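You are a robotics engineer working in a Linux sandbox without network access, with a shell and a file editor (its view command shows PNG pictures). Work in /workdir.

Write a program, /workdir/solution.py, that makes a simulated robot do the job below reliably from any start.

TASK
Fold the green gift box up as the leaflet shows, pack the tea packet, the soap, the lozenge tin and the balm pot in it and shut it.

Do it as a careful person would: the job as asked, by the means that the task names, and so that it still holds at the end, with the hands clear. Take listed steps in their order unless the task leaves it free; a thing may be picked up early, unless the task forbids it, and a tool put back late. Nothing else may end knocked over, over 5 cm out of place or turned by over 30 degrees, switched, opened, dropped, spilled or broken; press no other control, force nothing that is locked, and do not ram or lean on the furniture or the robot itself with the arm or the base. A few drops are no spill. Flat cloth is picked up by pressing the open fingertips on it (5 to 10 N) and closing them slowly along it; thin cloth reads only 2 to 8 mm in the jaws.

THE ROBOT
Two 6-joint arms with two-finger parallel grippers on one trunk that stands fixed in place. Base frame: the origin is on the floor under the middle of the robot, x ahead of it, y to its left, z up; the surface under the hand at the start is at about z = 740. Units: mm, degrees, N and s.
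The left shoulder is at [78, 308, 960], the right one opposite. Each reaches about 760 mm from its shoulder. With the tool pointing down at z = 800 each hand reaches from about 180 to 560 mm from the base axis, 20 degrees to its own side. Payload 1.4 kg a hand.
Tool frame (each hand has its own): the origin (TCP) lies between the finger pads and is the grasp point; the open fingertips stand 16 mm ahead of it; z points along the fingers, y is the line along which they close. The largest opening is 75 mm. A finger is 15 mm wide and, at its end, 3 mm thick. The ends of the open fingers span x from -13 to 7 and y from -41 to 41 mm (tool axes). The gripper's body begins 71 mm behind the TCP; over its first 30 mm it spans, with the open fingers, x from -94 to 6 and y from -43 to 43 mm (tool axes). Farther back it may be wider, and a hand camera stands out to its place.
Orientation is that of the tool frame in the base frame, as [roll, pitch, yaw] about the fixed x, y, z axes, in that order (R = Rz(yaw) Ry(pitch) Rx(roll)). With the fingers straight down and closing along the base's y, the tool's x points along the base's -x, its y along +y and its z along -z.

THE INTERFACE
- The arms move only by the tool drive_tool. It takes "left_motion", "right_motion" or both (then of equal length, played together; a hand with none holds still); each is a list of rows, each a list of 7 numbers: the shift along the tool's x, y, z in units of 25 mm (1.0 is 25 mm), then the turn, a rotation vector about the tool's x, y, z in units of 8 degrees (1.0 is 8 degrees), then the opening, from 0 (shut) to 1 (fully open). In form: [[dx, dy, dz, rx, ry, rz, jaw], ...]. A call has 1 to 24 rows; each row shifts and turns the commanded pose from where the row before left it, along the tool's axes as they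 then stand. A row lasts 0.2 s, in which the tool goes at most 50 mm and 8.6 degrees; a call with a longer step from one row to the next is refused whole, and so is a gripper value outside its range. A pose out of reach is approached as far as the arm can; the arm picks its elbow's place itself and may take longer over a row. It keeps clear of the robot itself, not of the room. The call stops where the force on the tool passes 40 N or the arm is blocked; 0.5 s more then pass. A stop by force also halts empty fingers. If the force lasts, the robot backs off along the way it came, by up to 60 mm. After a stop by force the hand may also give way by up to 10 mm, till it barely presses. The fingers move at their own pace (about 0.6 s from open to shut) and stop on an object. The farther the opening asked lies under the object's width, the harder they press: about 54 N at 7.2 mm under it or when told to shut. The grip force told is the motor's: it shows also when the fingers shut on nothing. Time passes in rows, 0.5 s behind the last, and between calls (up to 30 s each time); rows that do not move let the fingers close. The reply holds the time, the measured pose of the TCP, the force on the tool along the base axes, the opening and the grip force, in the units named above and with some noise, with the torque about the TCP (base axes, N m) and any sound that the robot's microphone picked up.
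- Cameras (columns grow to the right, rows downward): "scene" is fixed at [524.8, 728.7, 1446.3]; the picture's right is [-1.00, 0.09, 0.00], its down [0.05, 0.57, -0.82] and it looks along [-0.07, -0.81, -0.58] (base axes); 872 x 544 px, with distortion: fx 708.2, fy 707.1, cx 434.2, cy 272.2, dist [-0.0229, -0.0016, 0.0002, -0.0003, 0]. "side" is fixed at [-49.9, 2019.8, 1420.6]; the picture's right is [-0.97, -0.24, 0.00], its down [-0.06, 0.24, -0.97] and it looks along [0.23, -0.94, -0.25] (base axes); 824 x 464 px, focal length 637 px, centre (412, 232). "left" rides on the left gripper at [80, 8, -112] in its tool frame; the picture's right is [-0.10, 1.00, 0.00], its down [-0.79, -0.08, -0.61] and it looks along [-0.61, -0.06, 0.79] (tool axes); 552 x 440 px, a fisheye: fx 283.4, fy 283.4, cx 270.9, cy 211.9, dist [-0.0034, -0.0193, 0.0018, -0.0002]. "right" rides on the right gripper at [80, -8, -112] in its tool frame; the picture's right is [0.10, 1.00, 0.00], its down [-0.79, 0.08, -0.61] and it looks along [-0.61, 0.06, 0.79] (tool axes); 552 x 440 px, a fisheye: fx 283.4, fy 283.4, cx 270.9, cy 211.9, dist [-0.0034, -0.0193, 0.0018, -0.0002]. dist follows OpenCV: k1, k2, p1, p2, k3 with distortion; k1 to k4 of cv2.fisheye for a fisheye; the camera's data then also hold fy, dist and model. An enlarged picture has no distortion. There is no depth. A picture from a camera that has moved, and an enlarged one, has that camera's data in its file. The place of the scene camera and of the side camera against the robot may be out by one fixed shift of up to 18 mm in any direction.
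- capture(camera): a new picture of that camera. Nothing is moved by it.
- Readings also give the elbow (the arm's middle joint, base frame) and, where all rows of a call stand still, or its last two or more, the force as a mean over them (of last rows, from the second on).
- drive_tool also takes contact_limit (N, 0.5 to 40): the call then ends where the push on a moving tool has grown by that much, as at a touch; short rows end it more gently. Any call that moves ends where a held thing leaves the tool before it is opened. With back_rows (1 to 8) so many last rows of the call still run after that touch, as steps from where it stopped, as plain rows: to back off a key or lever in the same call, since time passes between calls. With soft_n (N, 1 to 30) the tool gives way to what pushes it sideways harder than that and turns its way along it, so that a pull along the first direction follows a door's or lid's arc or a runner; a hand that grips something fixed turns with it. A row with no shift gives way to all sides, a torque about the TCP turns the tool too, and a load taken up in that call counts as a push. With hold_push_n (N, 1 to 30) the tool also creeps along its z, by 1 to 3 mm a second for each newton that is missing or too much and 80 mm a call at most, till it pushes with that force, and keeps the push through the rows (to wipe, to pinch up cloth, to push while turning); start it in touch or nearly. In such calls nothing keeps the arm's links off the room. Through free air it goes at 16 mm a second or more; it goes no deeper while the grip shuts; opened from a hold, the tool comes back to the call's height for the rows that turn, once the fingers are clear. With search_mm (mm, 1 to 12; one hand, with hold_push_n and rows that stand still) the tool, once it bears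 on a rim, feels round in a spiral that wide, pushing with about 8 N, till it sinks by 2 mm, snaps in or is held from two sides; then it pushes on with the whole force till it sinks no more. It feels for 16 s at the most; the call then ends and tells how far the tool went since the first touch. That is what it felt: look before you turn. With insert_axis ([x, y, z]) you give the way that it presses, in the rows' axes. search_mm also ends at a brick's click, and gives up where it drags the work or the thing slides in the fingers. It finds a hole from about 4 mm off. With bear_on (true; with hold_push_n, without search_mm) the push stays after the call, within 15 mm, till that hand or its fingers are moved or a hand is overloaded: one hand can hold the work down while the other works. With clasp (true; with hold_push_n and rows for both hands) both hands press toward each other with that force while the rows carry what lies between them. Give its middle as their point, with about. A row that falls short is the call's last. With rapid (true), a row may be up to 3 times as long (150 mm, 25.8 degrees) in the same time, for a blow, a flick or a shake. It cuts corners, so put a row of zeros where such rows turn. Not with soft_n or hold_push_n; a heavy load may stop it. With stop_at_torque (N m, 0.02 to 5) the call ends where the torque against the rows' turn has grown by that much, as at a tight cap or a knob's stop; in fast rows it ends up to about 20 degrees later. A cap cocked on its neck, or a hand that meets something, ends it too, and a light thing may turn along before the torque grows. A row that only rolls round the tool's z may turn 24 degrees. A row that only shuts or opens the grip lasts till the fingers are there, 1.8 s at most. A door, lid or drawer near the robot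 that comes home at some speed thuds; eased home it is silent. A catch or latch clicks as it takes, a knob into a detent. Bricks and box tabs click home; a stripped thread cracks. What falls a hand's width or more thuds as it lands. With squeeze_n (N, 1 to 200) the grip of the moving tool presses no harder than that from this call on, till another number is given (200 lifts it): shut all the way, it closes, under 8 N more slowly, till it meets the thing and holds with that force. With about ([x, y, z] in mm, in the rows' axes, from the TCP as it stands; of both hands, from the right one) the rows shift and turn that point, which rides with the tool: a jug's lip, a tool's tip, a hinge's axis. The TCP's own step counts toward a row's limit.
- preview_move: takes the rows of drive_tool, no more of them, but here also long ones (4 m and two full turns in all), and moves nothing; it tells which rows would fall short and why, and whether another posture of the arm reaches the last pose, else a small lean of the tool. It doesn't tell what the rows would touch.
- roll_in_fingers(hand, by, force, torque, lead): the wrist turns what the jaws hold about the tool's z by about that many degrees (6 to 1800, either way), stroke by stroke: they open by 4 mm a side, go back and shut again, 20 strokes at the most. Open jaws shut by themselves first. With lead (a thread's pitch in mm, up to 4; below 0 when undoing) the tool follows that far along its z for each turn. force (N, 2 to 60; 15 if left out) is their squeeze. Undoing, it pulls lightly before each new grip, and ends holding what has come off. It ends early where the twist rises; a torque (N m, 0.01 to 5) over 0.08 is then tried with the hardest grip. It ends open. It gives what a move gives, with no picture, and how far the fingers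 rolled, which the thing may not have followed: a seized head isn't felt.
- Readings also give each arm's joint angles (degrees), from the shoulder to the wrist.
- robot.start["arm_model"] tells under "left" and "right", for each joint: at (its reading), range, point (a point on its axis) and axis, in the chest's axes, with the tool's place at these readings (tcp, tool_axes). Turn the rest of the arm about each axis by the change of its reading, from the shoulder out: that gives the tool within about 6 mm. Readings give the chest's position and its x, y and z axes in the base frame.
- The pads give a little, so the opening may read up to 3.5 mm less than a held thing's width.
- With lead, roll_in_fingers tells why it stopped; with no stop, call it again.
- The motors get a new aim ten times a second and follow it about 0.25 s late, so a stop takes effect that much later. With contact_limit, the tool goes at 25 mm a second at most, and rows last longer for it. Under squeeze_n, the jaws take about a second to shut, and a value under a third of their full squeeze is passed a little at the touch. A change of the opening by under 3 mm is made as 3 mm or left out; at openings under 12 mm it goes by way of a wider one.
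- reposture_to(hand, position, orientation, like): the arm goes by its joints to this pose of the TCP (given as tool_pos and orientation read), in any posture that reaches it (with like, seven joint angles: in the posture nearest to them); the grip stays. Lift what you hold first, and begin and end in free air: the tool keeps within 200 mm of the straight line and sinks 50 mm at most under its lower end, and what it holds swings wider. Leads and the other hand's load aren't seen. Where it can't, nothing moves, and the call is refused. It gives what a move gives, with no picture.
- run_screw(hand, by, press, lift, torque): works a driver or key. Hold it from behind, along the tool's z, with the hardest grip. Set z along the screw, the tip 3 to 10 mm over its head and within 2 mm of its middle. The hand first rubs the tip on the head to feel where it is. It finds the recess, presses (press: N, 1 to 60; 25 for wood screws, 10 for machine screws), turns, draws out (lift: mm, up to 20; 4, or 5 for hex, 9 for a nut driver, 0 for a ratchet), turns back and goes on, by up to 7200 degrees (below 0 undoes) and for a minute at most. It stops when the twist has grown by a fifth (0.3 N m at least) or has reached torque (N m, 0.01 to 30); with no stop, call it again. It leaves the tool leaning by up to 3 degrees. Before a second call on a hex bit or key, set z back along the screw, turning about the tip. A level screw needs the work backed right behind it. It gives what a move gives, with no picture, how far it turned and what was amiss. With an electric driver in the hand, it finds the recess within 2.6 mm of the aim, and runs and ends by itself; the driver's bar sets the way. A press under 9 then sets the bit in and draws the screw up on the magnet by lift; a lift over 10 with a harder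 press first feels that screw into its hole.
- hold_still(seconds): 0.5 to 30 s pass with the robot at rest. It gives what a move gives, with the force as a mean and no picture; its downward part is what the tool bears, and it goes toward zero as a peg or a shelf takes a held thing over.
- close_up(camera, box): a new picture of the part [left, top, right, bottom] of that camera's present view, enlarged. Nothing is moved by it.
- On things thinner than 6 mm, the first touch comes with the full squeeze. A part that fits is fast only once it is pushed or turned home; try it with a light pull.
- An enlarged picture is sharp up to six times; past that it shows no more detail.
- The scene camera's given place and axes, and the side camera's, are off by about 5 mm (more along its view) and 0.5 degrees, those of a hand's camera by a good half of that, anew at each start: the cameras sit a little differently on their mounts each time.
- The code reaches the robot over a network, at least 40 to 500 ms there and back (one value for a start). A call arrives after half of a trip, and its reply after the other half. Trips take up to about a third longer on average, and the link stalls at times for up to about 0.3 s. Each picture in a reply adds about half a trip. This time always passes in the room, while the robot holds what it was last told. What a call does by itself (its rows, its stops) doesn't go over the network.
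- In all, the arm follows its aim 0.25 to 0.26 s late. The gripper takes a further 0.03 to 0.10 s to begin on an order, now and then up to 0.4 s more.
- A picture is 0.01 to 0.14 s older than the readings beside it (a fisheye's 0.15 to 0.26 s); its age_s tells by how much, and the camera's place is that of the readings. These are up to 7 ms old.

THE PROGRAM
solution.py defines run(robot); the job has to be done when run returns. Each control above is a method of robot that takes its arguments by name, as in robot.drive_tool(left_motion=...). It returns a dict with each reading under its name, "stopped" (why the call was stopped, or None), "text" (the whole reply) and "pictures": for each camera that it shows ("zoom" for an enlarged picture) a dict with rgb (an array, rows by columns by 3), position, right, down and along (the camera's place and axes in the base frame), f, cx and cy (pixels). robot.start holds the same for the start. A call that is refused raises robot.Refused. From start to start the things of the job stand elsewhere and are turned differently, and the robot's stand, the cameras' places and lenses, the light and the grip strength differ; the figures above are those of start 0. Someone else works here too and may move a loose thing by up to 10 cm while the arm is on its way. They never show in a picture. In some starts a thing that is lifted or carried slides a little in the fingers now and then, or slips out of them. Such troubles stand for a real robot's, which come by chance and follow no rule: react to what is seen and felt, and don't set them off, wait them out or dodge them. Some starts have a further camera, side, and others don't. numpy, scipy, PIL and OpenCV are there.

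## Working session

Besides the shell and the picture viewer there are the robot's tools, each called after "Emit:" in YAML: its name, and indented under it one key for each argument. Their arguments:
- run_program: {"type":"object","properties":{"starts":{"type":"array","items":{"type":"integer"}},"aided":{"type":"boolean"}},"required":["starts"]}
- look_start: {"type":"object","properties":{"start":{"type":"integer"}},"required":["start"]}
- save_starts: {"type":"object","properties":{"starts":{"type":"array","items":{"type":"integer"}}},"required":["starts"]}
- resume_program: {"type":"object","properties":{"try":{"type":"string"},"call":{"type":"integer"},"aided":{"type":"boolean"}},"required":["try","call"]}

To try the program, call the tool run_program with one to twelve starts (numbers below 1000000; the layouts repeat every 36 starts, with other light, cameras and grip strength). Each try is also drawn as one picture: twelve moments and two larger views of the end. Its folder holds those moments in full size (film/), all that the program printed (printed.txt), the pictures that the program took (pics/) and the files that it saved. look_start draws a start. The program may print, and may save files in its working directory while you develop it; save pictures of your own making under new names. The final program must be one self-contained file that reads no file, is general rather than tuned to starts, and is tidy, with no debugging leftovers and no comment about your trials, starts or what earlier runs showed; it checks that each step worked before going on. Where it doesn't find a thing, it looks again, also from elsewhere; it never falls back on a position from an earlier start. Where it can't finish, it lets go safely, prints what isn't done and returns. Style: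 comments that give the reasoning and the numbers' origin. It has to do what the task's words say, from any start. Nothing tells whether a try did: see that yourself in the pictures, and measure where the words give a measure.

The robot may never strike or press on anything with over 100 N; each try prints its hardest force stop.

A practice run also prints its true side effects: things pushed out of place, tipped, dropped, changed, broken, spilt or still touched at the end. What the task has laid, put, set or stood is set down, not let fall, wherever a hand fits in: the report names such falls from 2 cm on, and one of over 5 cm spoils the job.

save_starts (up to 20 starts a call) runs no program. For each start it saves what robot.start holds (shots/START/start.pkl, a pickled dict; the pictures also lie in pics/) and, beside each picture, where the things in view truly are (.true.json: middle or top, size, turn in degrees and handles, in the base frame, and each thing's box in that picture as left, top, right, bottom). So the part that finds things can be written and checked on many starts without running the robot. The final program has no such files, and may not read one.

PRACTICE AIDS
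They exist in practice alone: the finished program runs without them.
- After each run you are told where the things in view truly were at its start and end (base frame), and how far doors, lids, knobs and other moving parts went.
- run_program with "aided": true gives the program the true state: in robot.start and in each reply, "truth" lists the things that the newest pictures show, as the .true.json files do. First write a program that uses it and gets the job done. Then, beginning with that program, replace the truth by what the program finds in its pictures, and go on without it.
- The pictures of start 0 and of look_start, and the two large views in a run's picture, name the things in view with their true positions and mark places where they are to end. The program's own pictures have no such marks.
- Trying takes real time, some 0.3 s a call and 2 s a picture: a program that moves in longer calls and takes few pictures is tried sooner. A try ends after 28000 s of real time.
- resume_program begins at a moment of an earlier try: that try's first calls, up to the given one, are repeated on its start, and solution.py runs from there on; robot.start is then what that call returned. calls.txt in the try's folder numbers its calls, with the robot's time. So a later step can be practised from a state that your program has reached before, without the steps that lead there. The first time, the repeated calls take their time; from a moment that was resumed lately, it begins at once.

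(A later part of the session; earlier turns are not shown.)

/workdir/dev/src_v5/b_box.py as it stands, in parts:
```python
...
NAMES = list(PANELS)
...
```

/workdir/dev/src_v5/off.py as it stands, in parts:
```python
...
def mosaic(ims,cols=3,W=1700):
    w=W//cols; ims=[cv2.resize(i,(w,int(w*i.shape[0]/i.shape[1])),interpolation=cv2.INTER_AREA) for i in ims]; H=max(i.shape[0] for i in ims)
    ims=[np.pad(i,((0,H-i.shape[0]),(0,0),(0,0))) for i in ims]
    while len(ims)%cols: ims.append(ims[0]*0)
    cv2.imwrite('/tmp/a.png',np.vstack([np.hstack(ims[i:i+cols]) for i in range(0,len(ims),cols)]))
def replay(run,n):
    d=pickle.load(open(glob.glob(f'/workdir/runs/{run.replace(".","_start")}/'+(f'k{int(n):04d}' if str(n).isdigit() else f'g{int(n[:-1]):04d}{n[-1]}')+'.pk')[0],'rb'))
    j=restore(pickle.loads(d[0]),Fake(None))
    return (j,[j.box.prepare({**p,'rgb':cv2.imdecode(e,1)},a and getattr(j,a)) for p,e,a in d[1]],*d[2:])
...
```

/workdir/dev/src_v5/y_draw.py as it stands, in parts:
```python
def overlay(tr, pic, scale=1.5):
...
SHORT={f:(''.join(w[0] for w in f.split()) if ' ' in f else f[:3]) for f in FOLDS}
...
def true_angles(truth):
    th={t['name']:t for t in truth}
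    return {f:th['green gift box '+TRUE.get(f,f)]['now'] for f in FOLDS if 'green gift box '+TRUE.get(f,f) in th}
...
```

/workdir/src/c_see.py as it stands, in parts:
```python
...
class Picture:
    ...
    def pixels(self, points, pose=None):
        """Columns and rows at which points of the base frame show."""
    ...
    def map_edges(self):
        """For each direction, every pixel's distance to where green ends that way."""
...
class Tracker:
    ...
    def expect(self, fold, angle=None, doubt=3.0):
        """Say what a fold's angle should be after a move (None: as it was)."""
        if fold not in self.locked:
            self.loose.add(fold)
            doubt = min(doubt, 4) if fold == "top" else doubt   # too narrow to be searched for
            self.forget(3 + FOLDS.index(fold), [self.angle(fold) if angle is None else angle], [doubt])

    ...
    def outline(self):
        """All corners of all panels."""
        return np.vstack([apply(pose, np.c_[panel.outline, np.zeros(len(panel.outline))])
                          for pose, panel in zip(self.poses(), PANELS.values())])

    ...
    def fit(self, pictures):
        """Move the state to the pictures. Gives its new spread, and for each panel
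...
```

```bash
cd /workdir/src && cat f_fold.py z_dev.py full.py mk mkfinal
```

```text
# --------------------------------------------------------------------------
# Folding
# --------------------------------------------------------------------------

def set_after(peak):
    """The angle that a crease keeps of the largest one it had: about half, and 0.6 if held there."""
    return max(0.0, 0.53 * (peak - 4))


def astride(fold, side):
    """Makes way points with one fingertip `foot` mm inside a crease and the other beyond it."""
    panel = PANELS[fold]
    # The fingers are wedges of 37 degrees: set upright, they pass between the front ears.
    aside = turn((0, -18 * ("front" in lineage(fold)), 0), TIP)

    def way(foot, tilt, width, press=0.0):
        standing = stand(panel.hinge + HALF * UP - foot * panel.out, panel.out, tilt, width, side, press)
        return standing._replace(pose=standing.pose @ aside)

    return way


# Which way the tool's y points where it matters: clear of the ears, and of the tuck.
SIDES = {"front": [1], "top": [1], "inner": [1], "right wing": [1], "left wing": [-1]}
# The tray's folds once the tabs are home, as measured on the folded box.
TRAY = {"front": 89.6, "top": 84, "inner": 96, "right side": 89.3, "left side": 89.3,
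        "right front ear": 90, "left front ear": 90}


class Folder(Bench):
    """The ways of folding the card. Each ends with a look at what it has done."""

    def flap(self, fold):
        """A flap's length, and its angle to the table."""
        panel = PANELS[fold]
        if fold == "inner":
            return 47.5, self.box.angle("top") + self.box.angle("inner")
        if fold == "front":   # the finger meets the far crease of the wall's top
            return 53.0, self.box.angle("front") + 4
        return ((panel.outline - panel.hinge[:2]) @ panel.out[:2]).max(), self.box.angle(fold)

    def straddle(self, fold, foot, tilt):
        """Get the box to where the right hand can tilt astride a crease; gives its way maker."""
        ways = [astride(fold, side) for side in SIDES.get(fold, (1, -1))]
        return self.arrange({way: {self.right: [lifted(way(foot, 0, WIDE), 70), way(foot, 0, WIDE, 20),
                                                way(foot, tilt, 50, 20)]} for way in ways})

    def see_flap(self, fold, angle, doubt):
        """Look at a flap that has been worked on; what hangs on it may have been bent too."""
        self.box.expect_place()
        for other in FOLDS:
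            if fold in lineage(other) and other != "top":
                self.box.expect(other, doubt=8)
            elif "front" in lineage(fold) and "side" in other:   # the hand may have brushed them
                self.box.expect(other, doubt=5)
        self.box.expect(fold, angle, doubt)
        self.look(self.right, scene=True)

    def pinch(self, fold, most):
        """Turn a flap up, to `most` degrees, between a finger on its parent and one behind its edge.

        A low flap only comes up a little and slips off, but keeps a part of
        that, so each pinch gets a better hold than the one before.
        """
        arm, press, squeeze = self.right, 22.0, 14   # pressed harder than pulled, the inner fingertip stays put
        way = self.straddle(fold, 25, 32)
        length, start = self.flap(fold)
        edge = length * max(0, cos(start))
        low = start < 10   # then the outer fingertip has to bear on the table to catch the edge
        first = -2.5 if low else 2
        foot = min(WIDE - edge - (6 if low else 3), 0.85 * length)
        wide = way(foot if low else min(foot, WIDE - edge - 15), first, WIDE)
        self.hover(arm, wide)
        self.land(arm, lifted(wide, 6))
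        landed = way(foot, first, WIDE, press)
        landed = landed._replace(at=pad(-np.sign(landed.at[1]), 30)) if low else landed
        self.play(arm, lifted(landed, 4), *bearing(landed, press), speed=10)
        width, jaw = foot + edge, foot + edge - 32
        self.play(arm, way(foot, first, width, press)._replace(jaw=jaw, at=landed.at), squeeze_n=squeeze)
        # While the edge sticks to the pad, tilting the hand about the inner fingertip
        # turns the flap. Once it leads the hand by 50 degrees it slides, and the jaws shut.
        ways, tilt, lead = [way(foot, 4, width, press)._replace(jaw=jaw)], 4, start
        while tilt < 40 and (lead < 56 or tilt < 24):
            if not arm.reaches(placed(self.box.pose, way(foot, tilt + 4, width, press))):
                break
            tilt += 4
            lead = asin(min(0.95, sin(start - first) + foot * (sin(tilt) - sin(first)) / length))
            width = min(width, foot * cos(tilt) + length * cos(lead))
            ways.append(way(foot, tilt, width - 4, press)._replace(jaw=jaw))
        self.play(arm, *ways)
        peak = tilt + lead
        if lead > 46 or (lead > 30 and arm.width < jaw + 2):
            # The card and the pads' give take 5 mm of the opening.
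            least = np.clip(foot * cos(tilt) + length * cos(most - tilt) + 5, 9, max(9, arm.width))
            self.play(arm, *(way(foot, tilt, w, press) for w in np.linspace(arm.width, least, 8)[1:]), squeeze_n=20)
            peak = tilt + acos((arm.width - 5 - foot * cos(tilt)) / length)
        opening = np.linspace(arm.width, WIDE, int((WIDE - arm.width) / 15) + 2)
        self.play(arm, *(way(foot, tilt, w, 6) for w in opening), way(foot, tilt, WIDE),
                  lifted(way(foot - 8, tilt, WIDE), 15), lifted(way(20, tilt / 2, WIDE), length + 15),
                  lifted(way(foot, 0, WIDE), length + 50))
        kept = (start + set_after(peak)) / 2
        if fold == "inner":   # the stiffer crease next to it takes a sixth
            self.box.expect("top", kept / 6, 4)
            kept *= 5 / 6
        self.see_flap(fold, kept, 8 + abs(set_after(peak) - start) / 4)

    def flatten(self, fold, tilt):
        """Lay a half raised flap over onto its parent, so that it springs back to upright.

        The hand's `tilt` sets how low the outer fingertip holds it.
        """
        arm = self.right
        length, start = self.flap(fold)
        foot = length + 7
        way = self.straddle(fold, foot, 26)
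        wide = way(min(foot, WIDE - length * cos(start) - 15), 6, WIDE)
        self.hover(arm, wide)
        self.land(arm, lifted(wide, 6))
        self.play(arm, lifted(way(foot, 8, WIDE), 4), *bearing(way(foot, 8, WIDE), 18), speed=10)
        self.play(arm, *(way(foot, 24, width, 18) for width in range(62, 19, -6)), squeeze_n=25)
        if tilt < 24:
            self.play(arm, way(foot, tilt, 22, 18), way(foot, tilt, 22, 18)._replace(at=TIP))
        self.rig.wait(4)
        self.play(arm, way(foot, 24, 20, 10), *(way(foot, 24, width, 8) for width in range(30, 76, 9)),
                  way(foot, 16, WIDE), lifted(way(40, 12, WIDE), 20), lifted(way(40, 0, WIDE), length + 50))
        self.see_flap(fold, 90, 8)

    def fold_ear(self, fold, hold, release):
        """Take an ear by its faces and roll the wrist about its upright crease.

        It is held at 165 degrees for `hold` seconds, and let go at `release`
        degrees, since bending it back any farther would undo the crease.
        """
        box, panel = self.box, PANELS[fold]
        inward = -np.sign(panel.hinge[0]) * X
        corner = -86.3 * inward + panel.hinge[1] * Y
        up = -down(inward, 90 - np.clip(box.angle(panel.parent), 87, 90))
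        axis = up * np.cross(panel.out, inward)[2]
        length, start = self.flap(fold)
        # The wrist's range leaves one way round for each ear: the fingers' broad
        # side points to the tip of a right ear, and to the crease of a left one.
        ahead, radius, height = (-panel.out, 30, 22) if fold.startswith("right") else (panel.out, length - 4, 28)
        flat = hand(corner + height * up + radius * panel.out, np.cross(ahead, up), -up)

        def way(angle, jaw=0.0, press=0.0):
            # Pressing down through the ear keeps the box from turning along.
            pose = turn(axis * angle, corner) @ flat
            return Way(pose, jaw, -press * UP, apply(inv(pose), corner - panel.out * max(0, angle) * 0.3))

        keys = [lifted(way(start), 60), way(80), way(165, 0, 14)]
        arm = self.arrange({arm: {arm: keys} for arm in (self.right, self.left)})
        self.park(self.other(arm))
        self.hover(arm, way(start))
        start = box.angle(fold)
        self.land(arm, way(start, 40))
        self.play(arm, way(start), squeeze_n=40)
        self.play(arm, *(way(angle, 0, 6 + angle / 20) for angle in np.linspace(start, 165, 14)))
        self.rig.wait(hold)
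        self.play(arm, *(way(angle, 0, (angle - 70) / 8) for angle in np.linspace(150, release, 4)),
                  way(release), way(release, 30), way(release, 30),
                  lifted(way(release, 30), 45), lifted(way(release, WIDE), 80))
        box.expect_place(doubt=15)
        box.expect(panel.parent)
        box.expect(fold, 80, 20)
        self.look(arm, scene=True)
        self.park(self.left)

    def crease_top(self):
        """Crease the wall's top, which is too narrow to yield before the inner wall does.

        The fingertips clamp the 6 mm strip right at the table, like a folding brake, and tip it.
        """
        arm, press = self.right, 22.0
        way = self.straddle("top", 10, 40)
        self.hover(arm, way(18, 2, WIDE))
        self.land(arm, lifted(way(18, 2, WIDE), 6))
        self.play(arm, *bearing(way(18, 2, WIDE), press), speed=10)
        self.play(arm, way(18, 10, 50, press), way(18, 10, 30, press), squeeze_n=200)
        for hold in (0, 0, 0, 0, 3, 15):   # each round gains on the last, up to 105 degrees
            self.play(arm, way(18, 0, 24, press), way(8, 0, 12, press), way(1, 0, 2, press)._replace(jaw=0), speed=6)
            self.play(arm, way(1, 40, 2, 14)._replace(jaw=0))
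            self.rig.wait(hold + 0.5)
            self.play(arm, way(4, 15, 14), lifted(way(18, 0, 34), 3))
            self.play(arm, *bearing(way(18, 0, 34), press), speed=10)
        self.play(arm, way(18, 0, 34), lifted(way(15, 0, 60), 90), lifted(way(15, 0, WIDE), 100))
        self.box.expect("inner", 40)
        self.see_flap("top", 58, 1)

    def roll_front(self):
        """Stand the front wall up and roll the inner wall over the ears, with the left hand.

        One fingertip follows the wall's outside while the other leads the inner
        wall over and down; the right hand holds the base meanwhile.
        """
        left, right, box = self.left, self.right, self.box
        start = box.angle("front")

        def way(aside, front, radius, lean, width, force=(0, 0), off=2.0):
            at = pad(1, width)
            point = PANELS["front"].hinge + 10 * X - radius * down(Y, 90 - front) + off * down(Y, -front)
            # Leaning sideways gives the reach that is lost as the hand comes upright.
            tilt = aside * np.clip(1 - lean / 30, 0, 1)
            pose = hand(point, -down(Y, lean + 90), down(Y, lean) * cos(tilt) - X * sin(tilt), at)
            return Way(pose, width, (0, *force), at)

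        rolling = [(start, 85, 52, 52, (0, 0), 9), (start, 37, 52, 52, (0, 0), 9), (start + 5, 37, 52, 45),
                   (70, 37, 42, 45, (2, 0)), (90, 37, 30, 45, (4, 0)), (90, 37, 0, 42, (4, -2)),
                   (90, 26, 0, 31, (2, -4)), (90, 18, 0, 19, (1, -2))]
        leaving = [(90, 16, 0, 30, (0, 0), 12), (90, 70, 0, 50, (0, 0), 22), (70, 130, 20, WIDE, (0, 0), 22)]
        pin = stand(np.array([18, 30, HALF]), -Y, 30, 14, 1, 16)
        aside = self.arrange({aside: {left: [way(aside, *key) for key in rolling + leaving], right: [pin]}
                              for aside in (30, 40)})
        first, *rest = (way(aside, *key) for key in rolling)
        self.go(right, placed(box.pose, lifted(pin, 70)))
        self.land(right, lifted(pin, 8))
        self.play(right, *bearing(pin, 16))
        box.expect_place(doubt=4)
        self.hover(left, first)
        self.land(left, first)
        for step in rest:   # the pause after each lets the soft arm catch up
            self.play(left, step, speed=12, squeeze_n=200)
        # Light strokes down the inner wall draw the tabs over the base and into their
        # slots. A hard squeeze would flatten the wall's top and lift them out.
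        clicks = self.rig.clicks
        for lean, squeeze in ((0, 8), (-8, 8), (-8, 8), (-12, 10), (-8, 12), (-12, 16), (-8, 8)):
            if self.rig.clicks < clicks + 2:
                loose = way(aside, 90, 18, lean, 20, off=5 - lean / 2)
                shut = way(aside, 90, 18, lean, 8 - lean / 2, off=1 - lean / 2)._replace(jaw=0)
                self.play(left, loose, speed=12)
                self.play(left, shut, shut, shut, squeeze_n=squeeze)
                self.play(left, *[shut._replace(force=-22 * UP)] * 2)
                self.play(left, shut._replace(jaw=20, force=-16 * UP), loose._replace(force=-10 * UP), loose)
        self.play(left, *(way(aside, *key) for key in leaving), speed=15, squeeze_n=200)
        self.play(right, lifted(pin, 0), lifted(pin, 60))
        self.park(right)
        box.expect_place()
        box.watch_creases("front", "top")
        box.outcomes = [TRAY, {"front": 50, "inner": 55}]   # held, or sprung open again
        self.look(left, scene=True)
        self.park(left)
        if box.angle("front") > 80:
            self.press_tabs()
        else:   # green against green, these two do not show
            box.expect("top", 58)
            box.expect("inner", 55)

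    def press_tabs(self):
        """Press on the wall's top: it takes about 25 N to click the tabs into their slots."""
        arm = self.right
        end = np.array([-2.5, 0, 14.8])   # the middle of the fingers' ends, which slope by 12 degrees
        ways = {side: Way(hand((0, -72, WALL + 2), side * X, -UP, end) @ turn((0, 12, 0), end), 3, -28 * UP, end)
                for side in (1, -1)}
        way = ways[self.arrange({side: {arm: [lifted(way, 40), way]} for side, way in ways.items()})]
        self.hover(arm, way)
        self.land(arm, lifted(way, 8))
        self.play(arm, *bearing(way, 28), way, way)
        self.play(arm, lifted(way, 0), lifted(way._replace(jaw=WIDE), 60))
        self.box.expect_place(doubt=4)
        self.look(arm, scene=True)

    def crease_back(self):
        """Break the crease of the back wall by tipping the empty tray over it.

        Otherwise a push on the lid would bend only the lid's own crease.
        """
        arm, hinge = self.right, PANELS["back"].hinge
        first = hand((0, -72.6, 24), -Y, down(-X, 33))

        def way(angle, jaw=0.0):
            pose = turn(-X * angle, hinge) @ first
            return Way(pose, jaw, -1.5 * sin(angle) * UP, apply(inv(pose), hinge))

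        self.arrange({"back": {arm: [lifted(way(0), 60), way(0), way(40), way(78)]}})
        self.hover(arm, way(0))
        self.land(arm, way(0, 45))
        self.play(arm, way(0), squeeze_n=30)
        tipping = [way(angle) for angle in np.linspace(0, 78, 12)]
        self.play(arm, *tipping)
        self.rig.wait(8)
        self.play(arm, *tipping[::-1], way(0), way(0, 45), way(0, 45), lifted(way(0, 45), 50), lifted(way(0, WIDE), 90))
        self.box.expect_place(doubt=10)
        self.box.expect("back", 32, 10)   # the lid's weight takes a few degrees
        self.box.expect("lid")
        self.look(arm, scene=True)

    def shut_lid(self):
        """Wipe the back wall and the lid over with the right hand; the left leads the tuck in."""
        left, right, box = self.left, self.right, self.box

        def finger(y, z, lean, push=0.0):
            return Way(hand((0, y, z), -Y, down(Y, lean)), 3, push * Y)

        def wiper(back, lid, radius=62, push=0.0, pull=0.0, off=0.0):
            # One fingertip is on the lid, `radius` from its crease; the other trails
            # it to the middle of the back wall and holds that upright.
            angles = [{"back": back, "lid": lid}.get(fold, 0) for fold in FOLDS]
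            pose = panel_poses(np.eye(4), angles)[NAMES.index("lid")]
            point = apply(pose, PANELS["lid"].hinge + (0, radius, -2 - off))
            span = (0, 77, 32) - point
            lean = min(50, heading(span[1], -span[2]) % 360)
            width = np.clip(min(np.linalg.norm(span), (point[2] - 30) / sin(lean)), 3, WIDE)
            at = pad(1, width)
            tool = hand(point, down(-Y, lean + 90), down(-Y, lean) * cos(25) - X * sin(25), at)
            return Way(tool, width, pose[:3, 2] * push - pull * Y, at)

        back, lid = box.angle("back"), box.angle("lid")
        keys = [(back, lid, 120, 0, 0, 20), (back + 5, lid, 120, 0.3, 0, 0), (85, lid, 95, 1, 0, 0),
                (90, max(25, lid), 65, 1.6, 0, 0), (90, max(52, lid), 62, 1.8, 0, 0), (90, 66, 62, 1.8, 0.5, 0)]
        behind, fence = wiper(back, lid, 185, off=20), finger(-80, 25, 45)
        # The side of the finger pushes the tuck level over the front wall.
        leading = [finger(y, z, 20, push) for y, z, push in (
            (-108, 72, 0), (-101, 71, 0), (-94, 70, 0.2), (-88, 68, 0.5), (-82, 66, 1), (-76, 63, 1.5),
            (-70, 62, 2), (-65, 61, 2.5), (-60, 61, 3))]
        self.arrange({"lid": {right: [behind, wiper(90, 90), *(wiper(*key) for key in keys)],
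                              left: [fence, leading[-1]]}})
        self.park(left)
        self.go(right, placed(box.pose, behind))
        self.land(right, wiper(*keys[0]))
        self.hover(left, finger(-95, 25, 45))
        self.play(left, finger(-90, 50, 45))
        self.land(left, fence)   # it keeps the box from sliding away
        for a, b in zip(keys, keys[1:]):
            self.play(right, *(wiper(*key) for key in np.linspace(a, b, 5)[1:]), speed=12)
        self.play(left, finger(-120, 35, 45), finger(-115, 72, 20))
        self.rig.settle(left)
        for lefts, rights in (
                (leading, [wiper(90, 68, 62, 1.8, pull) for pull in np.linspace(0.5, 2, 9)]),
                ([finger(-62, 56, 20, 3)], [wiper(90, lid, 62, lid / 4 - 15, 2) for lid in np.linspace(68, 82, 6)]),
                ([finger(-70, 56, 20, 1), finger(-95, 60, 20)], [wiper(90, 85, 62, 5, 1.5)])):
            self.rig.move_both({left: [placed(box.pose, way) for way in lefts],
                                right: [placed(box.pose, way) for way in rights]}, speed=8)
        self.play(right, wiper(90, 90, 62, 6, 1.5), wiper(90, 90, 62, 10, 1.5), speed=8)
        self.rig.wait(15)   # the creases settle, and then the tuck's friction holds the lid
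        free = wiper(90, 90)._replace(pose=shift(0, 10, 8) @ wiper(90, 90).pose)
        self.play(right, wiper(90, 90), free, lifted(free, 90))
        self.play(left, finger(-110, 130, 30)._replace(jaw=WIDE))
        box.watch_creases("back", "lid", "right side", "left side")
        box.expect_place(doubt=10)
        for fold in ("back", "lid", "tuck", "right wing", "left wing"):
            box.expect(fold, 90)
        self.park(right)
        self.look(left, scene=True)


import pickle,base64,zlib,traceback,time
np.set_printoptions(precision=1,suppress=True,linewidth=200)
LOG=open('log.txt','w')
def log(*a): print(*a,file=LOG); LOG.flush()
class Proxy:
    def __init__(s,robot,n=0): s.robot=robot; s.start=robot.start; s.truth=robot.start.get('truth'); s.n=n; s.t=0; s.stops=''
    def __getattr__(s,name):
        if name=='Refused': return s.robot.Refused
        def call(**kw):
            s.n+=1; r=getattr(s.robot,name)(**kw); s.truth=r.get('truth',s.truth); s.t=r.get('t',s.t)
            if name=='drive_tool':
                odd=[l[:250] for l in r['text'].split('\n') if not l.startswith(('t:','left_','right_','chest','left joints','right joints','stops so far'))]
                if odd: log(s.n,' NOTE',*[re.sub(r' \(the readings.*|out of reach, approached as far as the arm can: |\(1 is at the shoulder\)|the force on the tool passed its limit','',o) for o in odd],*(['J',*np.int32(r[('left' if 'left hand' in odd[0] else 'right')+'_joint angles'])[[0,1,3,4,5,6]]] if re.search('limit|reach',odd[0]) else []))
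            return r
        return call
def fmt(a): return ' '.join(f'{SHORT[f]}:{v:.0f}' for f,v in a.items() if abs(v)>1.5)
LAST={}
def changed(a):
    d={f:v for f,v in a.items() if abs(v-LAST.get(f,0))>1.4}; LAST.update(d); return ' '.join(f'{SHORT[f]}:{v:.0f}' for f,v in d.items())
def truth_text():
    t=JOB.rig.robot.truth
    if not t: return ''
    b=true_box(t); tl=[x['tilt'] for x in t if x['name']=='green gift box']
    return '| '+(' '.join(f'{v:.0f}' for v in b)+(f' tilt{tl[0]}' if tl[0]>1 else '') if b is not None else '')+' '+changed(true_angles(t))+tab(true_angles(t))
def tab(t):
    a,b,c=(t.get(k,0) for k in('front','top','inner'))
    return ' TAB %.1f %.2f'%(-75.6-48.4*cos(a)-6*cos(a+b)-49.4*cos(a+b+c),48.4*sin(a)+6*sin(a+b)+49.4*sin(a+b+c)) if a+b+c>250 and not JOB.box.locked else ''
def snapshot(name,pts=None):
    p=JOB.box.close_up(JOB.box.outline() if pts is None else pts); cv2.imwrite(f's{JOB.rig.robot.n:04d}_{name.split()[0]}.jpg',np.uint8(p.rgb[:,:,::-1]))
def note(tag,snap=False,arm=None):
    arms=arm if isinstance(arm,tuple) else (arm or JOB.right,)
    if snap and SNAPS: snapshot(tag,apply(arms[0].pose,TIP)+np.array(corners((-70,70),(-70,70),(-10,70))))
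    elif TRUTH: JOB.rig.robot.close_up(camera='scene',box=near_box(apply(arms[0].pose,TIP)))
    out=[]
    for a in arms:
        tip=abs(a.way.at[2]-16)<.1; at=pad(np.sign(round(a.way.at[1],1)),a.width) if tip else TIP; B=inv(JOB.box.pose); i=lambda v:','.join(f'{x:.0f}' for x in v)
        out.append(f'{a.name[0]}[{i(apply(B@a.pose,at))}] lag[{i(apply(B@a.way.pose,a.way.at if tip else TIP)-apply(B@a.pose,at))}] F[{i(B[:3,:3]@a.force)}] w{a.width:.0f}/{a.grip:.0f} e{a.joints[2]:.0f}')
    log(JOB.rig.robot.n,tag,*out,truth_text())
SNAPS=True; TRUTH=False
def near_box(p):
    w=Picture(JOB.rig.robot.start['pictures']['scene']); JOB.box.place_cameras(w); u,v=w.pixels(p); return [int(u-50),int(v-40),int(u+50),int(v+40)]
def dump(job):
    r=job.rig.robot; job.rig.robot=None; s=dict(n=r.n,start={k:v for k,v in r.start.items() if k not in('pictures','truth')},clicks=job.rig.clicks,
        cams={k:{**{a:b for a,b in v.items() if a!='rgb'},'shape':v['rgb'].shape} for k,v in r.start['pictures'].items()},
        arms=[a.__dict__|{'way':tuple(a.way)} for a in job.rig.arms],box={k:v for k,v in job.box.__dict__.items() if k not in('rig','latest')},
        job={k:v for k,v in job.__dict__.items() if k not in('rig','left','right','box')}); job.rig.robot=r
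    return pickle.dumps(s)
def pack_pictures(pictures): return [({k:v for k,v in p.data.items() if k!='rgb'},cv2.imencode('.jpg',np.uint8(p.rgb),[cv2.IMWRITE_JPEG_QUALITY,96,cv2.IMWRITE_JPEG_SAMPLING_FACTOR,cv2.IMWRITE_JPEG_SAMPLING_FACTOR_444])[1],p.arm and p.arm.name) for p in pictures]
_learn=Tracker.learn
def learn(self,pictures):
    st=dump(JOB); s0=self.state.copy(); ok=_learn(self,pictures); r=JOB.rig.robot
    pickle.dump((st,pack_pictures(pictures),r.truth),open(f'k{r.n:04d}.pk','wb'))
    err=''
    if r.truth:
        b=true_box(r.truth); ta=true_angles(r.truth); d={f:self.angle(f)-v for f,v in ta.items() if abs(self.angle(f)-v)>(10 if f in('top','inner') else 4.5)}
        if d: err+=' ERR '+fmt(d)
        if b is not None and (np.hypot(*(self.state[:2]-b[:2]))>18 or abs(wrap(self.state[2]-b[2]))>3): err+=f' PLACE {b}'
    log(r.n,' look',''.join(p.arm.name[0] if p.arm else 's' for p in pictures),'' if ok else 'FAILED','%d/%d'%self.agreement,' '.join(f'{v:.0f}' for v in self.state[:3]%[1e9,-1e9,360]),err,'#',fmt({f:self.angle(f) for f in FOLDS}))
    return ok
Tracker.learn=learn
_find_good=find_good
def find_good(pictures,good,centre,reach,*a):
    p=_find_good(pictures,good,centre,reach,*a); r=JOB.rig.robot; t={t['name']:t for t in r.truth or []}.get(good.name); e=''
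    pickle.dump((dump(JOB),pack_pictures(pictures),r.truth,good.name,centre,reach),open(f'g{r.n:04d}{good.name[0]}.pk','wb'))
    if t and p is not None:
        d=p[:2,3]-t['centre'][:2]; y=wrap(heading(*p[:2,0])-t['yaw'],180)*(good.size[0]!=46); e=f'{d} {y:.0f}'+' ERR'*int(np.hypot(*d)>16 or abs(y)>8)
    log(r.n,' look',good.name,reach,find_good.shares,'FAILED' if p is None else e); return p
def traced(cls,name):
    f=getattr(cls,name)
    def g(self,*a):
        n=self.rig.robot.n; open(f'ck_{n}.pk','wb').write(dump(JOB)); tag=name+''.join(' '+(SHORT.get(x,x) if isinstance(x,str) else x.name if isinstance(x,Good) else '%d,%d,%d'%(*x[:2,3],heading(*x[:2,0])%360)) for x in a[:1])
        try: r=f(self,*a)
        except Trouble as e: log(n,tag,'!!',str(e)[:45]); raise
        log(n,tag,truth_text() or '~ '+changed({f:self.box.angle(f) for f in FOLDS})); return r
    setattr(cls,name,g)
for _n in 'slide carry pinch flatten fold_ear crease_top roll_front press_tabs crease_back shut_lid pack'.split(): traced(Job,_n)
def run(robot):
    global JOB,print
    import builtins; _p=builtins.print; print=lambda *a,**k: _p(*a,**k) if k else None
    if CHECK:
        s=pickle.loads(zlib.decompress(base64.b64decode(CHECK))); JOB=restore(s,Proxy(robot,s['n']))
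    else: JOB=Job(Proxy(robot))
    t0=time.time()
    try: script(JOB)
    except Trouble as e: log('TROUBLE',e)
    except Exception: log(traceback.format_exc())
    log('end',JOB.rig.robot.n,JOB.rig.robot.t,'real',round(time.time()-t0))
VERBOSE=SPLIT=False; SNAP_AT=()
_play=Bench.play
def play(self,arm,*ways,**o):
    import sys
    f=sys._getframe(1); tag=f'{f.f_code.co_name[:5]}{f.f_lineno-f.f_code.co_firstlineno}'
    for part in ([[w] for w in ways] if SPLIT and tag in SPLIT else [ways]):
        _play(self,arm,*part,**o)
        if VERBOSE is True or VERBOSE and tag in VERBOSE: note(tag,tag in SNAP_AT,arm)
Bench.play=play
FIRST,LAST_STEP=0,7
def script(j):
    for what,step in j.steps()[FIRST:LAST_STEP]:
        step()
        if step==j.survey: log(j.rig.robot.n,'room',round(heading(*j.table[:2,0])),*np.r_[j.room].astype(int))
#!/usr/bin/env python3
# mk script.py [run# mark] -> solution.py (dev build)
import sys,glob,base64,zlib,pickle,py_compile
s=''.join(open(f).read() for f in sorted(glob.glob('/workdir/src/[a-z]_*.py')))+open('/workdir/src/'+sys.argv[1]).read()
ck=None
if len(sys.argv)>2:
    m=sys.argv[3]; f=glob.glob(f'/workdir/runs/{sys.argv[2].replace(".","_start")}/'+(f'k{int(m[1:]):04d}.pk' if m[0]=='k' else f'ck_{m}.pk'))[0]; b=open(f,'rb').read(); b=pickle.loads(b)[0] if m[0]=='k' else b; ck=base64.b64encode(zlib.compress(b)).decode(); print('resume',f.split('/')[-2],pickle.loads(b)['n'])
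open('/workdir/solution.py','w').write(s+f'\nCHECK={ck!r}\n'); py_compile.compile('/workdir/solution.py',doraise=True)
#!/bin/sh
cd /workdir/src && cat [a-h]_*.py > ../solution.py && python3 -m py_compile ../solution.py && wc -l ../solution.py
```

```bash
cd /workdir/src && cp -r ../src ../dev/src_v6 && cat t12.py t3.py off.py y_draw.py lg l2 && ls ../runs | tail -12 && nproc
```

```text
from off import *
for run,n in (('065.41',664),('065.41',673),('060.0',690)):
    j,ps,t=replay(run,n); b=j.box
    for f,v in {'back':87.7,'lid':94.8,'tuck':85,'right wing':100,'left wing':100}.items(): b.expect(f,v,2)
    for p in ps: p.map_edges()
    _,s,f=b.fit(ps); print(b.state[:3],f.sum(),s.sum(),*[f'{n[:9]}:{int(k)}/{m}' for n,k,m in zip(NAMES,f,s) if m])
# t3.py run n... : replay saved looks offline, draw overlays
exec(open('/workdir/src/off.py').read())
ims=[]
for n in sys.argv[2:]:
    st,ps,truth=pickle.load(open(glob.glob(f'/workdir/runs/{sys.argv[1]}*/k{int(n):04d}.pk')[0],'rb'))
    j=restore(pickle.loads(st),Fake(None)); b=j.box
    pics=[b.prepare({**d,'rgb':cv2.imdecode(e,1)},a and getattr(j,a)) for d,e,a in ps]
    t=time.time(); ok=b.learn(pics); ta=true_angles(truth) if truth else {}
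    print(n,ok,b.agreement,round(time.time()-t,1),b.state[:3],true_box(truth) if truth else '',' '.join(f'{SHORT[f]}:{b.angle(f):.0f}'+(f'({ta[f]:.0f})' if abs(ta.get(f,b.angle(f))-b.angle(f))>2 else '') for f in FOLDS))
    ims+=[overlay(b,p) for p in pics]
mosaic(ims,int(os.environ.get('C',2)),int(os.environ.get('W',1600)))
import glob,pickle,os,sys,time,json
for _f in sorted(glob.glob('/workdir/src/[a-y]_*.py')): exec(compile(open(_f).read(),_f,'exec'))
np.set_printoptions(precision=1,suppress=True,linewidth=200)
def load(f):
    k=pickle.load(open(f+'.pkl','rb')); k['cam']['rgb']=cv2.imread(f+'.png')[:,:,::-1].copy(); return k
class Fake:
    def __init__(s,start): s.start=start
def shot(i):
    st=pickle.load(open(f'/workdir/shots/{i}/start.pkl','rb')); th={}
    for f in glob.glob(f'/workdir/shots/{i}/pics/*.true.json'):
        for t in json.load(open(f))['things']: th.setdefault(t['name'],t)
    return st,list(th.values())
def mosaic(ims,cols=3,W=1700):
    w=W//cols; ims=[cv2.resize(i,(w,int(w*i.shape[0]/i.shape[1])),interpolation=cv2.INTER_AREA) for i in ims]; H=max(i.shape[0] for i in ims)
    ims=[np.pad(i,((0,H-i.shape[0]),(0,0),(0,0))) for i in ims]
    while len(ims)%cols: ims.append(ims[0]*0)
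    cv2.imwrite('/tmp/a.png',np.vstack([np.hstack(ims[i:i+cols]) for i in range(0,len(ims),cols)]))
def replay(run,n):
    d=pickle.load(open(glob.glob(f'/workdir/runs/{run.replace(".","_start")}/'+(f'k{int(n):04d}' if str(n).isdigit() else f'g{int(n[:-1]):04d}{n[-1]}')+'.pk')[0],'rb'))
    j=restore(pickle.loads(d[0]),Fake(None))
    return (j,[j.box.prepare({**p,'rgb':cv2.imdecode(e,1)},a and getattr(j,a)) for p,e,a in d[1]],*d[2:])
def plan_view(p):
    x,y=np.meshgrid(np.arange(50,850,2.5),np.arange(300,-700,-2.5)); return np.uint8(p.sample(p.rgb*(.4+.6*p.clear[...,None]).astype('f4'),p.pixels(np.stack([x,y,x*0+TABLE],-1))))[:,:,::-1].copy()
def overlay(tr, pic, scale=1.5):
    im=cv2.resize(np.uint8(pic.rgb[:,:,::-1]),None,fx=scale,fy=scale,interpolation=cv2.INTER_CUBIC).copy()
    cs,_=cv2.findContours(pic.clear,cv2.RETR_LIST,cv2.CHAIN_APPROX_SIMPLE)
    cv2.drawContours(im,[np.int32(c*scale) for c in cs],-1,(255,128,0),1)
    p,al,_=tr.edges(pic); at,n=pic.edge_pixels(p,al)
    if not hasattr(pic,'distances'): pic.map_edges()
    d,seen=pic.edge_distance(at,n)
    if seen.any():
        off,i,o=pic.steepest_fall(pic.green,at[seen],n[seen],2); ok=(i>5)&(o<.5*i)&(np.abs(off)<1.2)
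        for u,k in zip(at[seen],ok): cv2.circle(im,tuple(int(v) for v in (u+.5)*scale),2,(0,255,255) if k else (0,0,255),-1)
    return im
TRUE={'front':'front wall','top':'wall top','inner':'inner wall','back':'back wall','tuck':'lid flap','right wing':'right lid wing','left wing':'left lid wing'}
SHORT={f:(''.join(w[0] for w in f.split()) if ' ' in f else f[:3]) for f in FOLDS}
def true_box(truth):
    th={t['name']:t for t in truth}; b=th.get('green gift box')
    if b is None: return None
    A=[(0,0)];B=[b['centre'][:2]]
    for n,p in [('front wall',(0,-75.6)),('right side',(86.3,0)),('left side',(-86.3,0)),('back wall',(0,75.6))]:
        if 'green gift box '+n in th: A.append(p); B.append(th['green gift box '+n]['pivot'][:2])
    A=np.array(A,float);B=np.array(B,float); a=A-A.mean(0); bb=B-B.mean(0)
    y0=np.radians(b['yaw']); w=15000
    yaw=np.degrees(np.arctan2((a[:,0]*bb[:,1]-a[:,1]*bb[:,0]).sum()+w*np.sin(y0),(a*bb).sum()+w*np.cos(y0)))
    return np.r_[B.mean(0)-turn(UP*yaw)[:2,:2]@A.mean(0),yaw%360]
def true_angles(truth):
    th={t['name']:t for t in truth}
    return {f:th['green gift box '+TRUE.get(f,f)]['now'] for f in FOLDS if 'green gift box '+TRUE.get(f,f) in th}
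def restore(s,robot):
    robot.start={**s['start'],'pictures':{k:{**v,'rgb':np.zeros(v['shape'],'u1')} for k,v in s['cams'].items()}}
    job=Job(robot)
    for a,d in zip(job.rig.arms,s['arms']): a.__dict__.update(d); a.way=Way(*a.way)
    job.box.__dict__.update(s['box']); job.__dict__.update(s['job']); job.rig.clicks=s.get('clicks',0); job.packed=set(job.packed)
    return job
#!/usr/bin/env python3
# lg [run[.start]] [from [to]] ; A=1 all looks
import sys,glob,os,re
rs=sorted(glob.glob('/workdir/runs/*'),key=lambda d:[int(v) for v in re.findall(r'\d+',d)]); a=sys.argv[1:] or [os.path.basename(rs[-1])[:3]]
lo,hi=(list(map(int,a[1:]))+[0,9999][len(a)-1:])
for d in rs:
    b=os.path.basename(d)
    if not(b==a[0].replace('.','_start') or b[:3]==a[0]): continue
    print('\n==',b,end=''); last=None; seen=set()
    for l in open(d+'/log.txt'):
        l=l.rstrip(); w=l.split()
        if not w or re.fullmatch(r' +[~^]+',l) or w[0].isdigit() and not lo<=int(w[0])<=hi: continue
        if not os.environ.get('A'):
            if ' look ' in l:
                l=l.split('#')[0]; key=re.sub(r'[-\d./\[\] ]','',l.split('ERR')[-1])
                if not re.search('ERR|FAILED|PLACE',l) or ('FAILED' not in l and key in seen): continue
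                seen.add(key)
            if 'left the tool' in l and 'NOTE' in l: continue
            if w[1:2] in(['pinch'],['flatten']) and '!!' not in l:
                m=re.search(r'\b'+w[2]+r':(-?\d+)',l); v=w[1][0]+(m[1] if m else '=')+''.join(f'({o})' for o in re.findall(r'\b[rl]s:\d+',l) if o[:2]!=w[2])
                print(' '+v if last==w[2] else f'; {w[0]} {w[2]} {v}',end=''); last=w[2]; continue
            if '!!' not in l and w[1:2] in(['slide'],['carry']): print(f'; >{",".join(w[4:7]) if w[3]=="|" else w[2]}',end=''); last=None; continue
            if '!!' not in l: l=re.sub(r'\| \d+ -\d+ \d+','',l)
            print('; '+' '.join(l.split())[:170],end='')
        else: print('\n'+l[:200],end='')
        last=None
    print('\n'+''.join(open(d+'/printed.txt').readlines()[-1:]),end='')
#!/bin/sh
A=1 ./lg "$@" | cut -d'#' -f1 | sed -E 's/ (rs|ls|rfe|lfe|rbe|lbe):[0-9]+//g; s/ e[0-9]+ \|/|/'
062_start41
063_start37
064_start0
065_start37
065_start41
065_start46
065_start47
065_start48
065_start49
066_start49
067_start49
068_start47
2
```

```bash
cd /workdir/src && python3 t12.py; ls ../runs/068_start47/*.pk | tail; C=2 W=1400 python3 t3.py 065_start41 664 673
```

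```text
[ 370.8 -170.5 -178.8] 207.0 439 front:93/121 top:10/42 back:54/102 lid:41/43 right sid:0/72 left side:9/59
[ 369.7 -171.5 -178.9] 193.0 501 front:22/85 top:59/60 back:15/62 lid:41/44 right sid:4/152 right bac:16/23 left side:35/69 left back:1/6
../runs/068_start47/ck_659.pk
../runs/068_start47/k0661.pk
../runs/068_start47/k0676.pk
../runs/068_start47/k0683.pk
../runs/068_start47/k0721.pk
664 False (0, 0) 0.4 [ 371.1 -177.9 -178.8] [ 375.7 -170.7  181.1] fro:88 top:84 inn:96 bac:90 lid:90(95) tuc:90(85) rs:88 rfe:90 rbe:87 rw:90(100) ls:90 lfe:90 lbe:87 lw:90(96)
673 False (0, 0) 0.8 [ 371.1 -177.9 -178.8] [ 376.3 -171.3  181.1] fro:88 top:84 inn:96 bac:90(88) lid:90(95) tuc:90(85) rs:88 rfe:90 rbe:87(90) rw:90(100) ls:90 lfe:90 lbe:87(90) lw:90Traceback (most recent call last):
  File "/workdir/src/t12.py", line 3, in <module>
    j,ps,t=replay(run,n); b=j.box
           ~~~~~~^^^^^^^
  File "/workdir/src/off.py", line 19, in replay
    d=pickle.load(open(glob.glob(f'/workdir/runs/{run.replace(".","_start")}/'+(f'k{int(n):04d}' if str(n).isdigit() else f'g{int(n[:-1]):04d}{n[-1]}')+'.pk')[0],'rb'))
                       ~~~~~~~~~~~~~~~~~~~~~~~~~~~~~~~~~~~~~~~~~~~~~~~~~~~~~~~~~~~~~~~~~~~~~~~~~~~~~~~~~~~~~~~~~~~~~~~~~~~~~~~~~~~~~~~~~~~~~~~~~~~~~~~~~~~~~~~^^^
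IndexError: list index out of range
```

View /tmp/a.png

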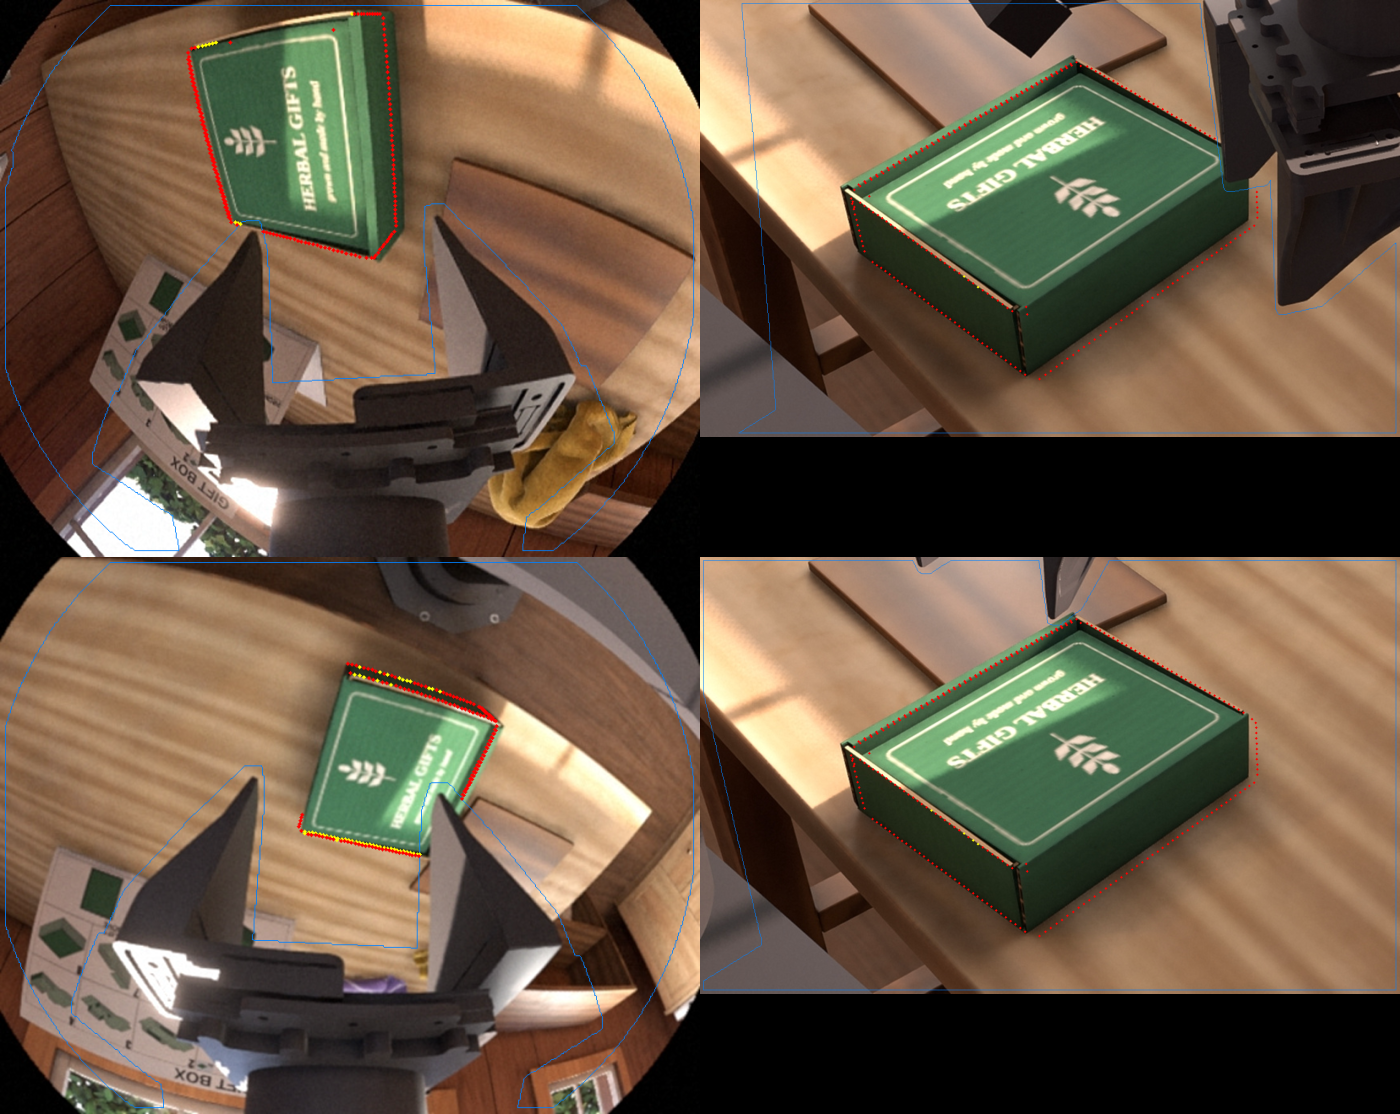

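```bash
cd /workdir/src && cat > t12.py <<'E'
from off import *
ims=[]
for run,n in (('065.41',664),('068.47',721)):
    j,ps,t=replay(run,n); b=j.box; print({SHORT[k]:v for k,v in true_angles(t).items()})
    for f,v in {'back':87.7,'lid':94.8,'tuck':85,'right wing':100,'left wing':100}.items(): b.expect(f,v,2)
    for p in ps: p.map_edges()
    _,s,f=b.fit(ps); print(b.state[:3],f.sum(),s.sum(),*[f'{n[:9]}:{int(k)}/{m}' for n,k,m in zip(NAMES,f,s) if m],b.state[3:17])
    for p in ps:
        im=overlay(b,p,3); a=np.int32(p.pixels(b.outline())*3); lo=np.maximum(a.min(0)-50,0); hi=a.max(0)+50; ims.append(im[lo[1]:hi[1],lo[0]:hi[0]])
mosaic(ims,2,1500)
E
python3 t12.py
```

```text
{'fro': 89.4, 'top': 84.5, 'inn': 94.6, 'lid': 94.9, 'tuc': 84.9, 'rfe': 89.6, 'rw': 100.3, 'ls': 89.6, 'lfe': 89.6, 'lw': 96.4}
[ 370.8 -170.5 -178.8] 207.0 439 front:93/121 top:10/42 back:54/102 lid:41/43 right sid:0/72 left side:9/59 [ 88.3  84.3  96.   86.4  96.   85.   88.4  90.   87.2 100.   89.6  90.   87.1 100. ]
{'fro': 89.4, 'top': 85.2, 'inn': 93.9, 'lid': 94.8, 'tuc': 84.9, 'rfe': 89.6, 'rw': 101.1, 'ls': 89.6, 'lfe': 89.6, 'lw': 100.2}
[ 373.4 -160.5  179.4] 190.0 435 front:7/121 top:18/42 back:73/87 lid:40/42 right sid:26/79 right bac:4/9 left side:18/51 left back:4/4 [ 88.4  84.3  96.   87.2  95.2  85.   88.9  90.   82.7 100.   89.6  90.   83.3 100. ]
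```

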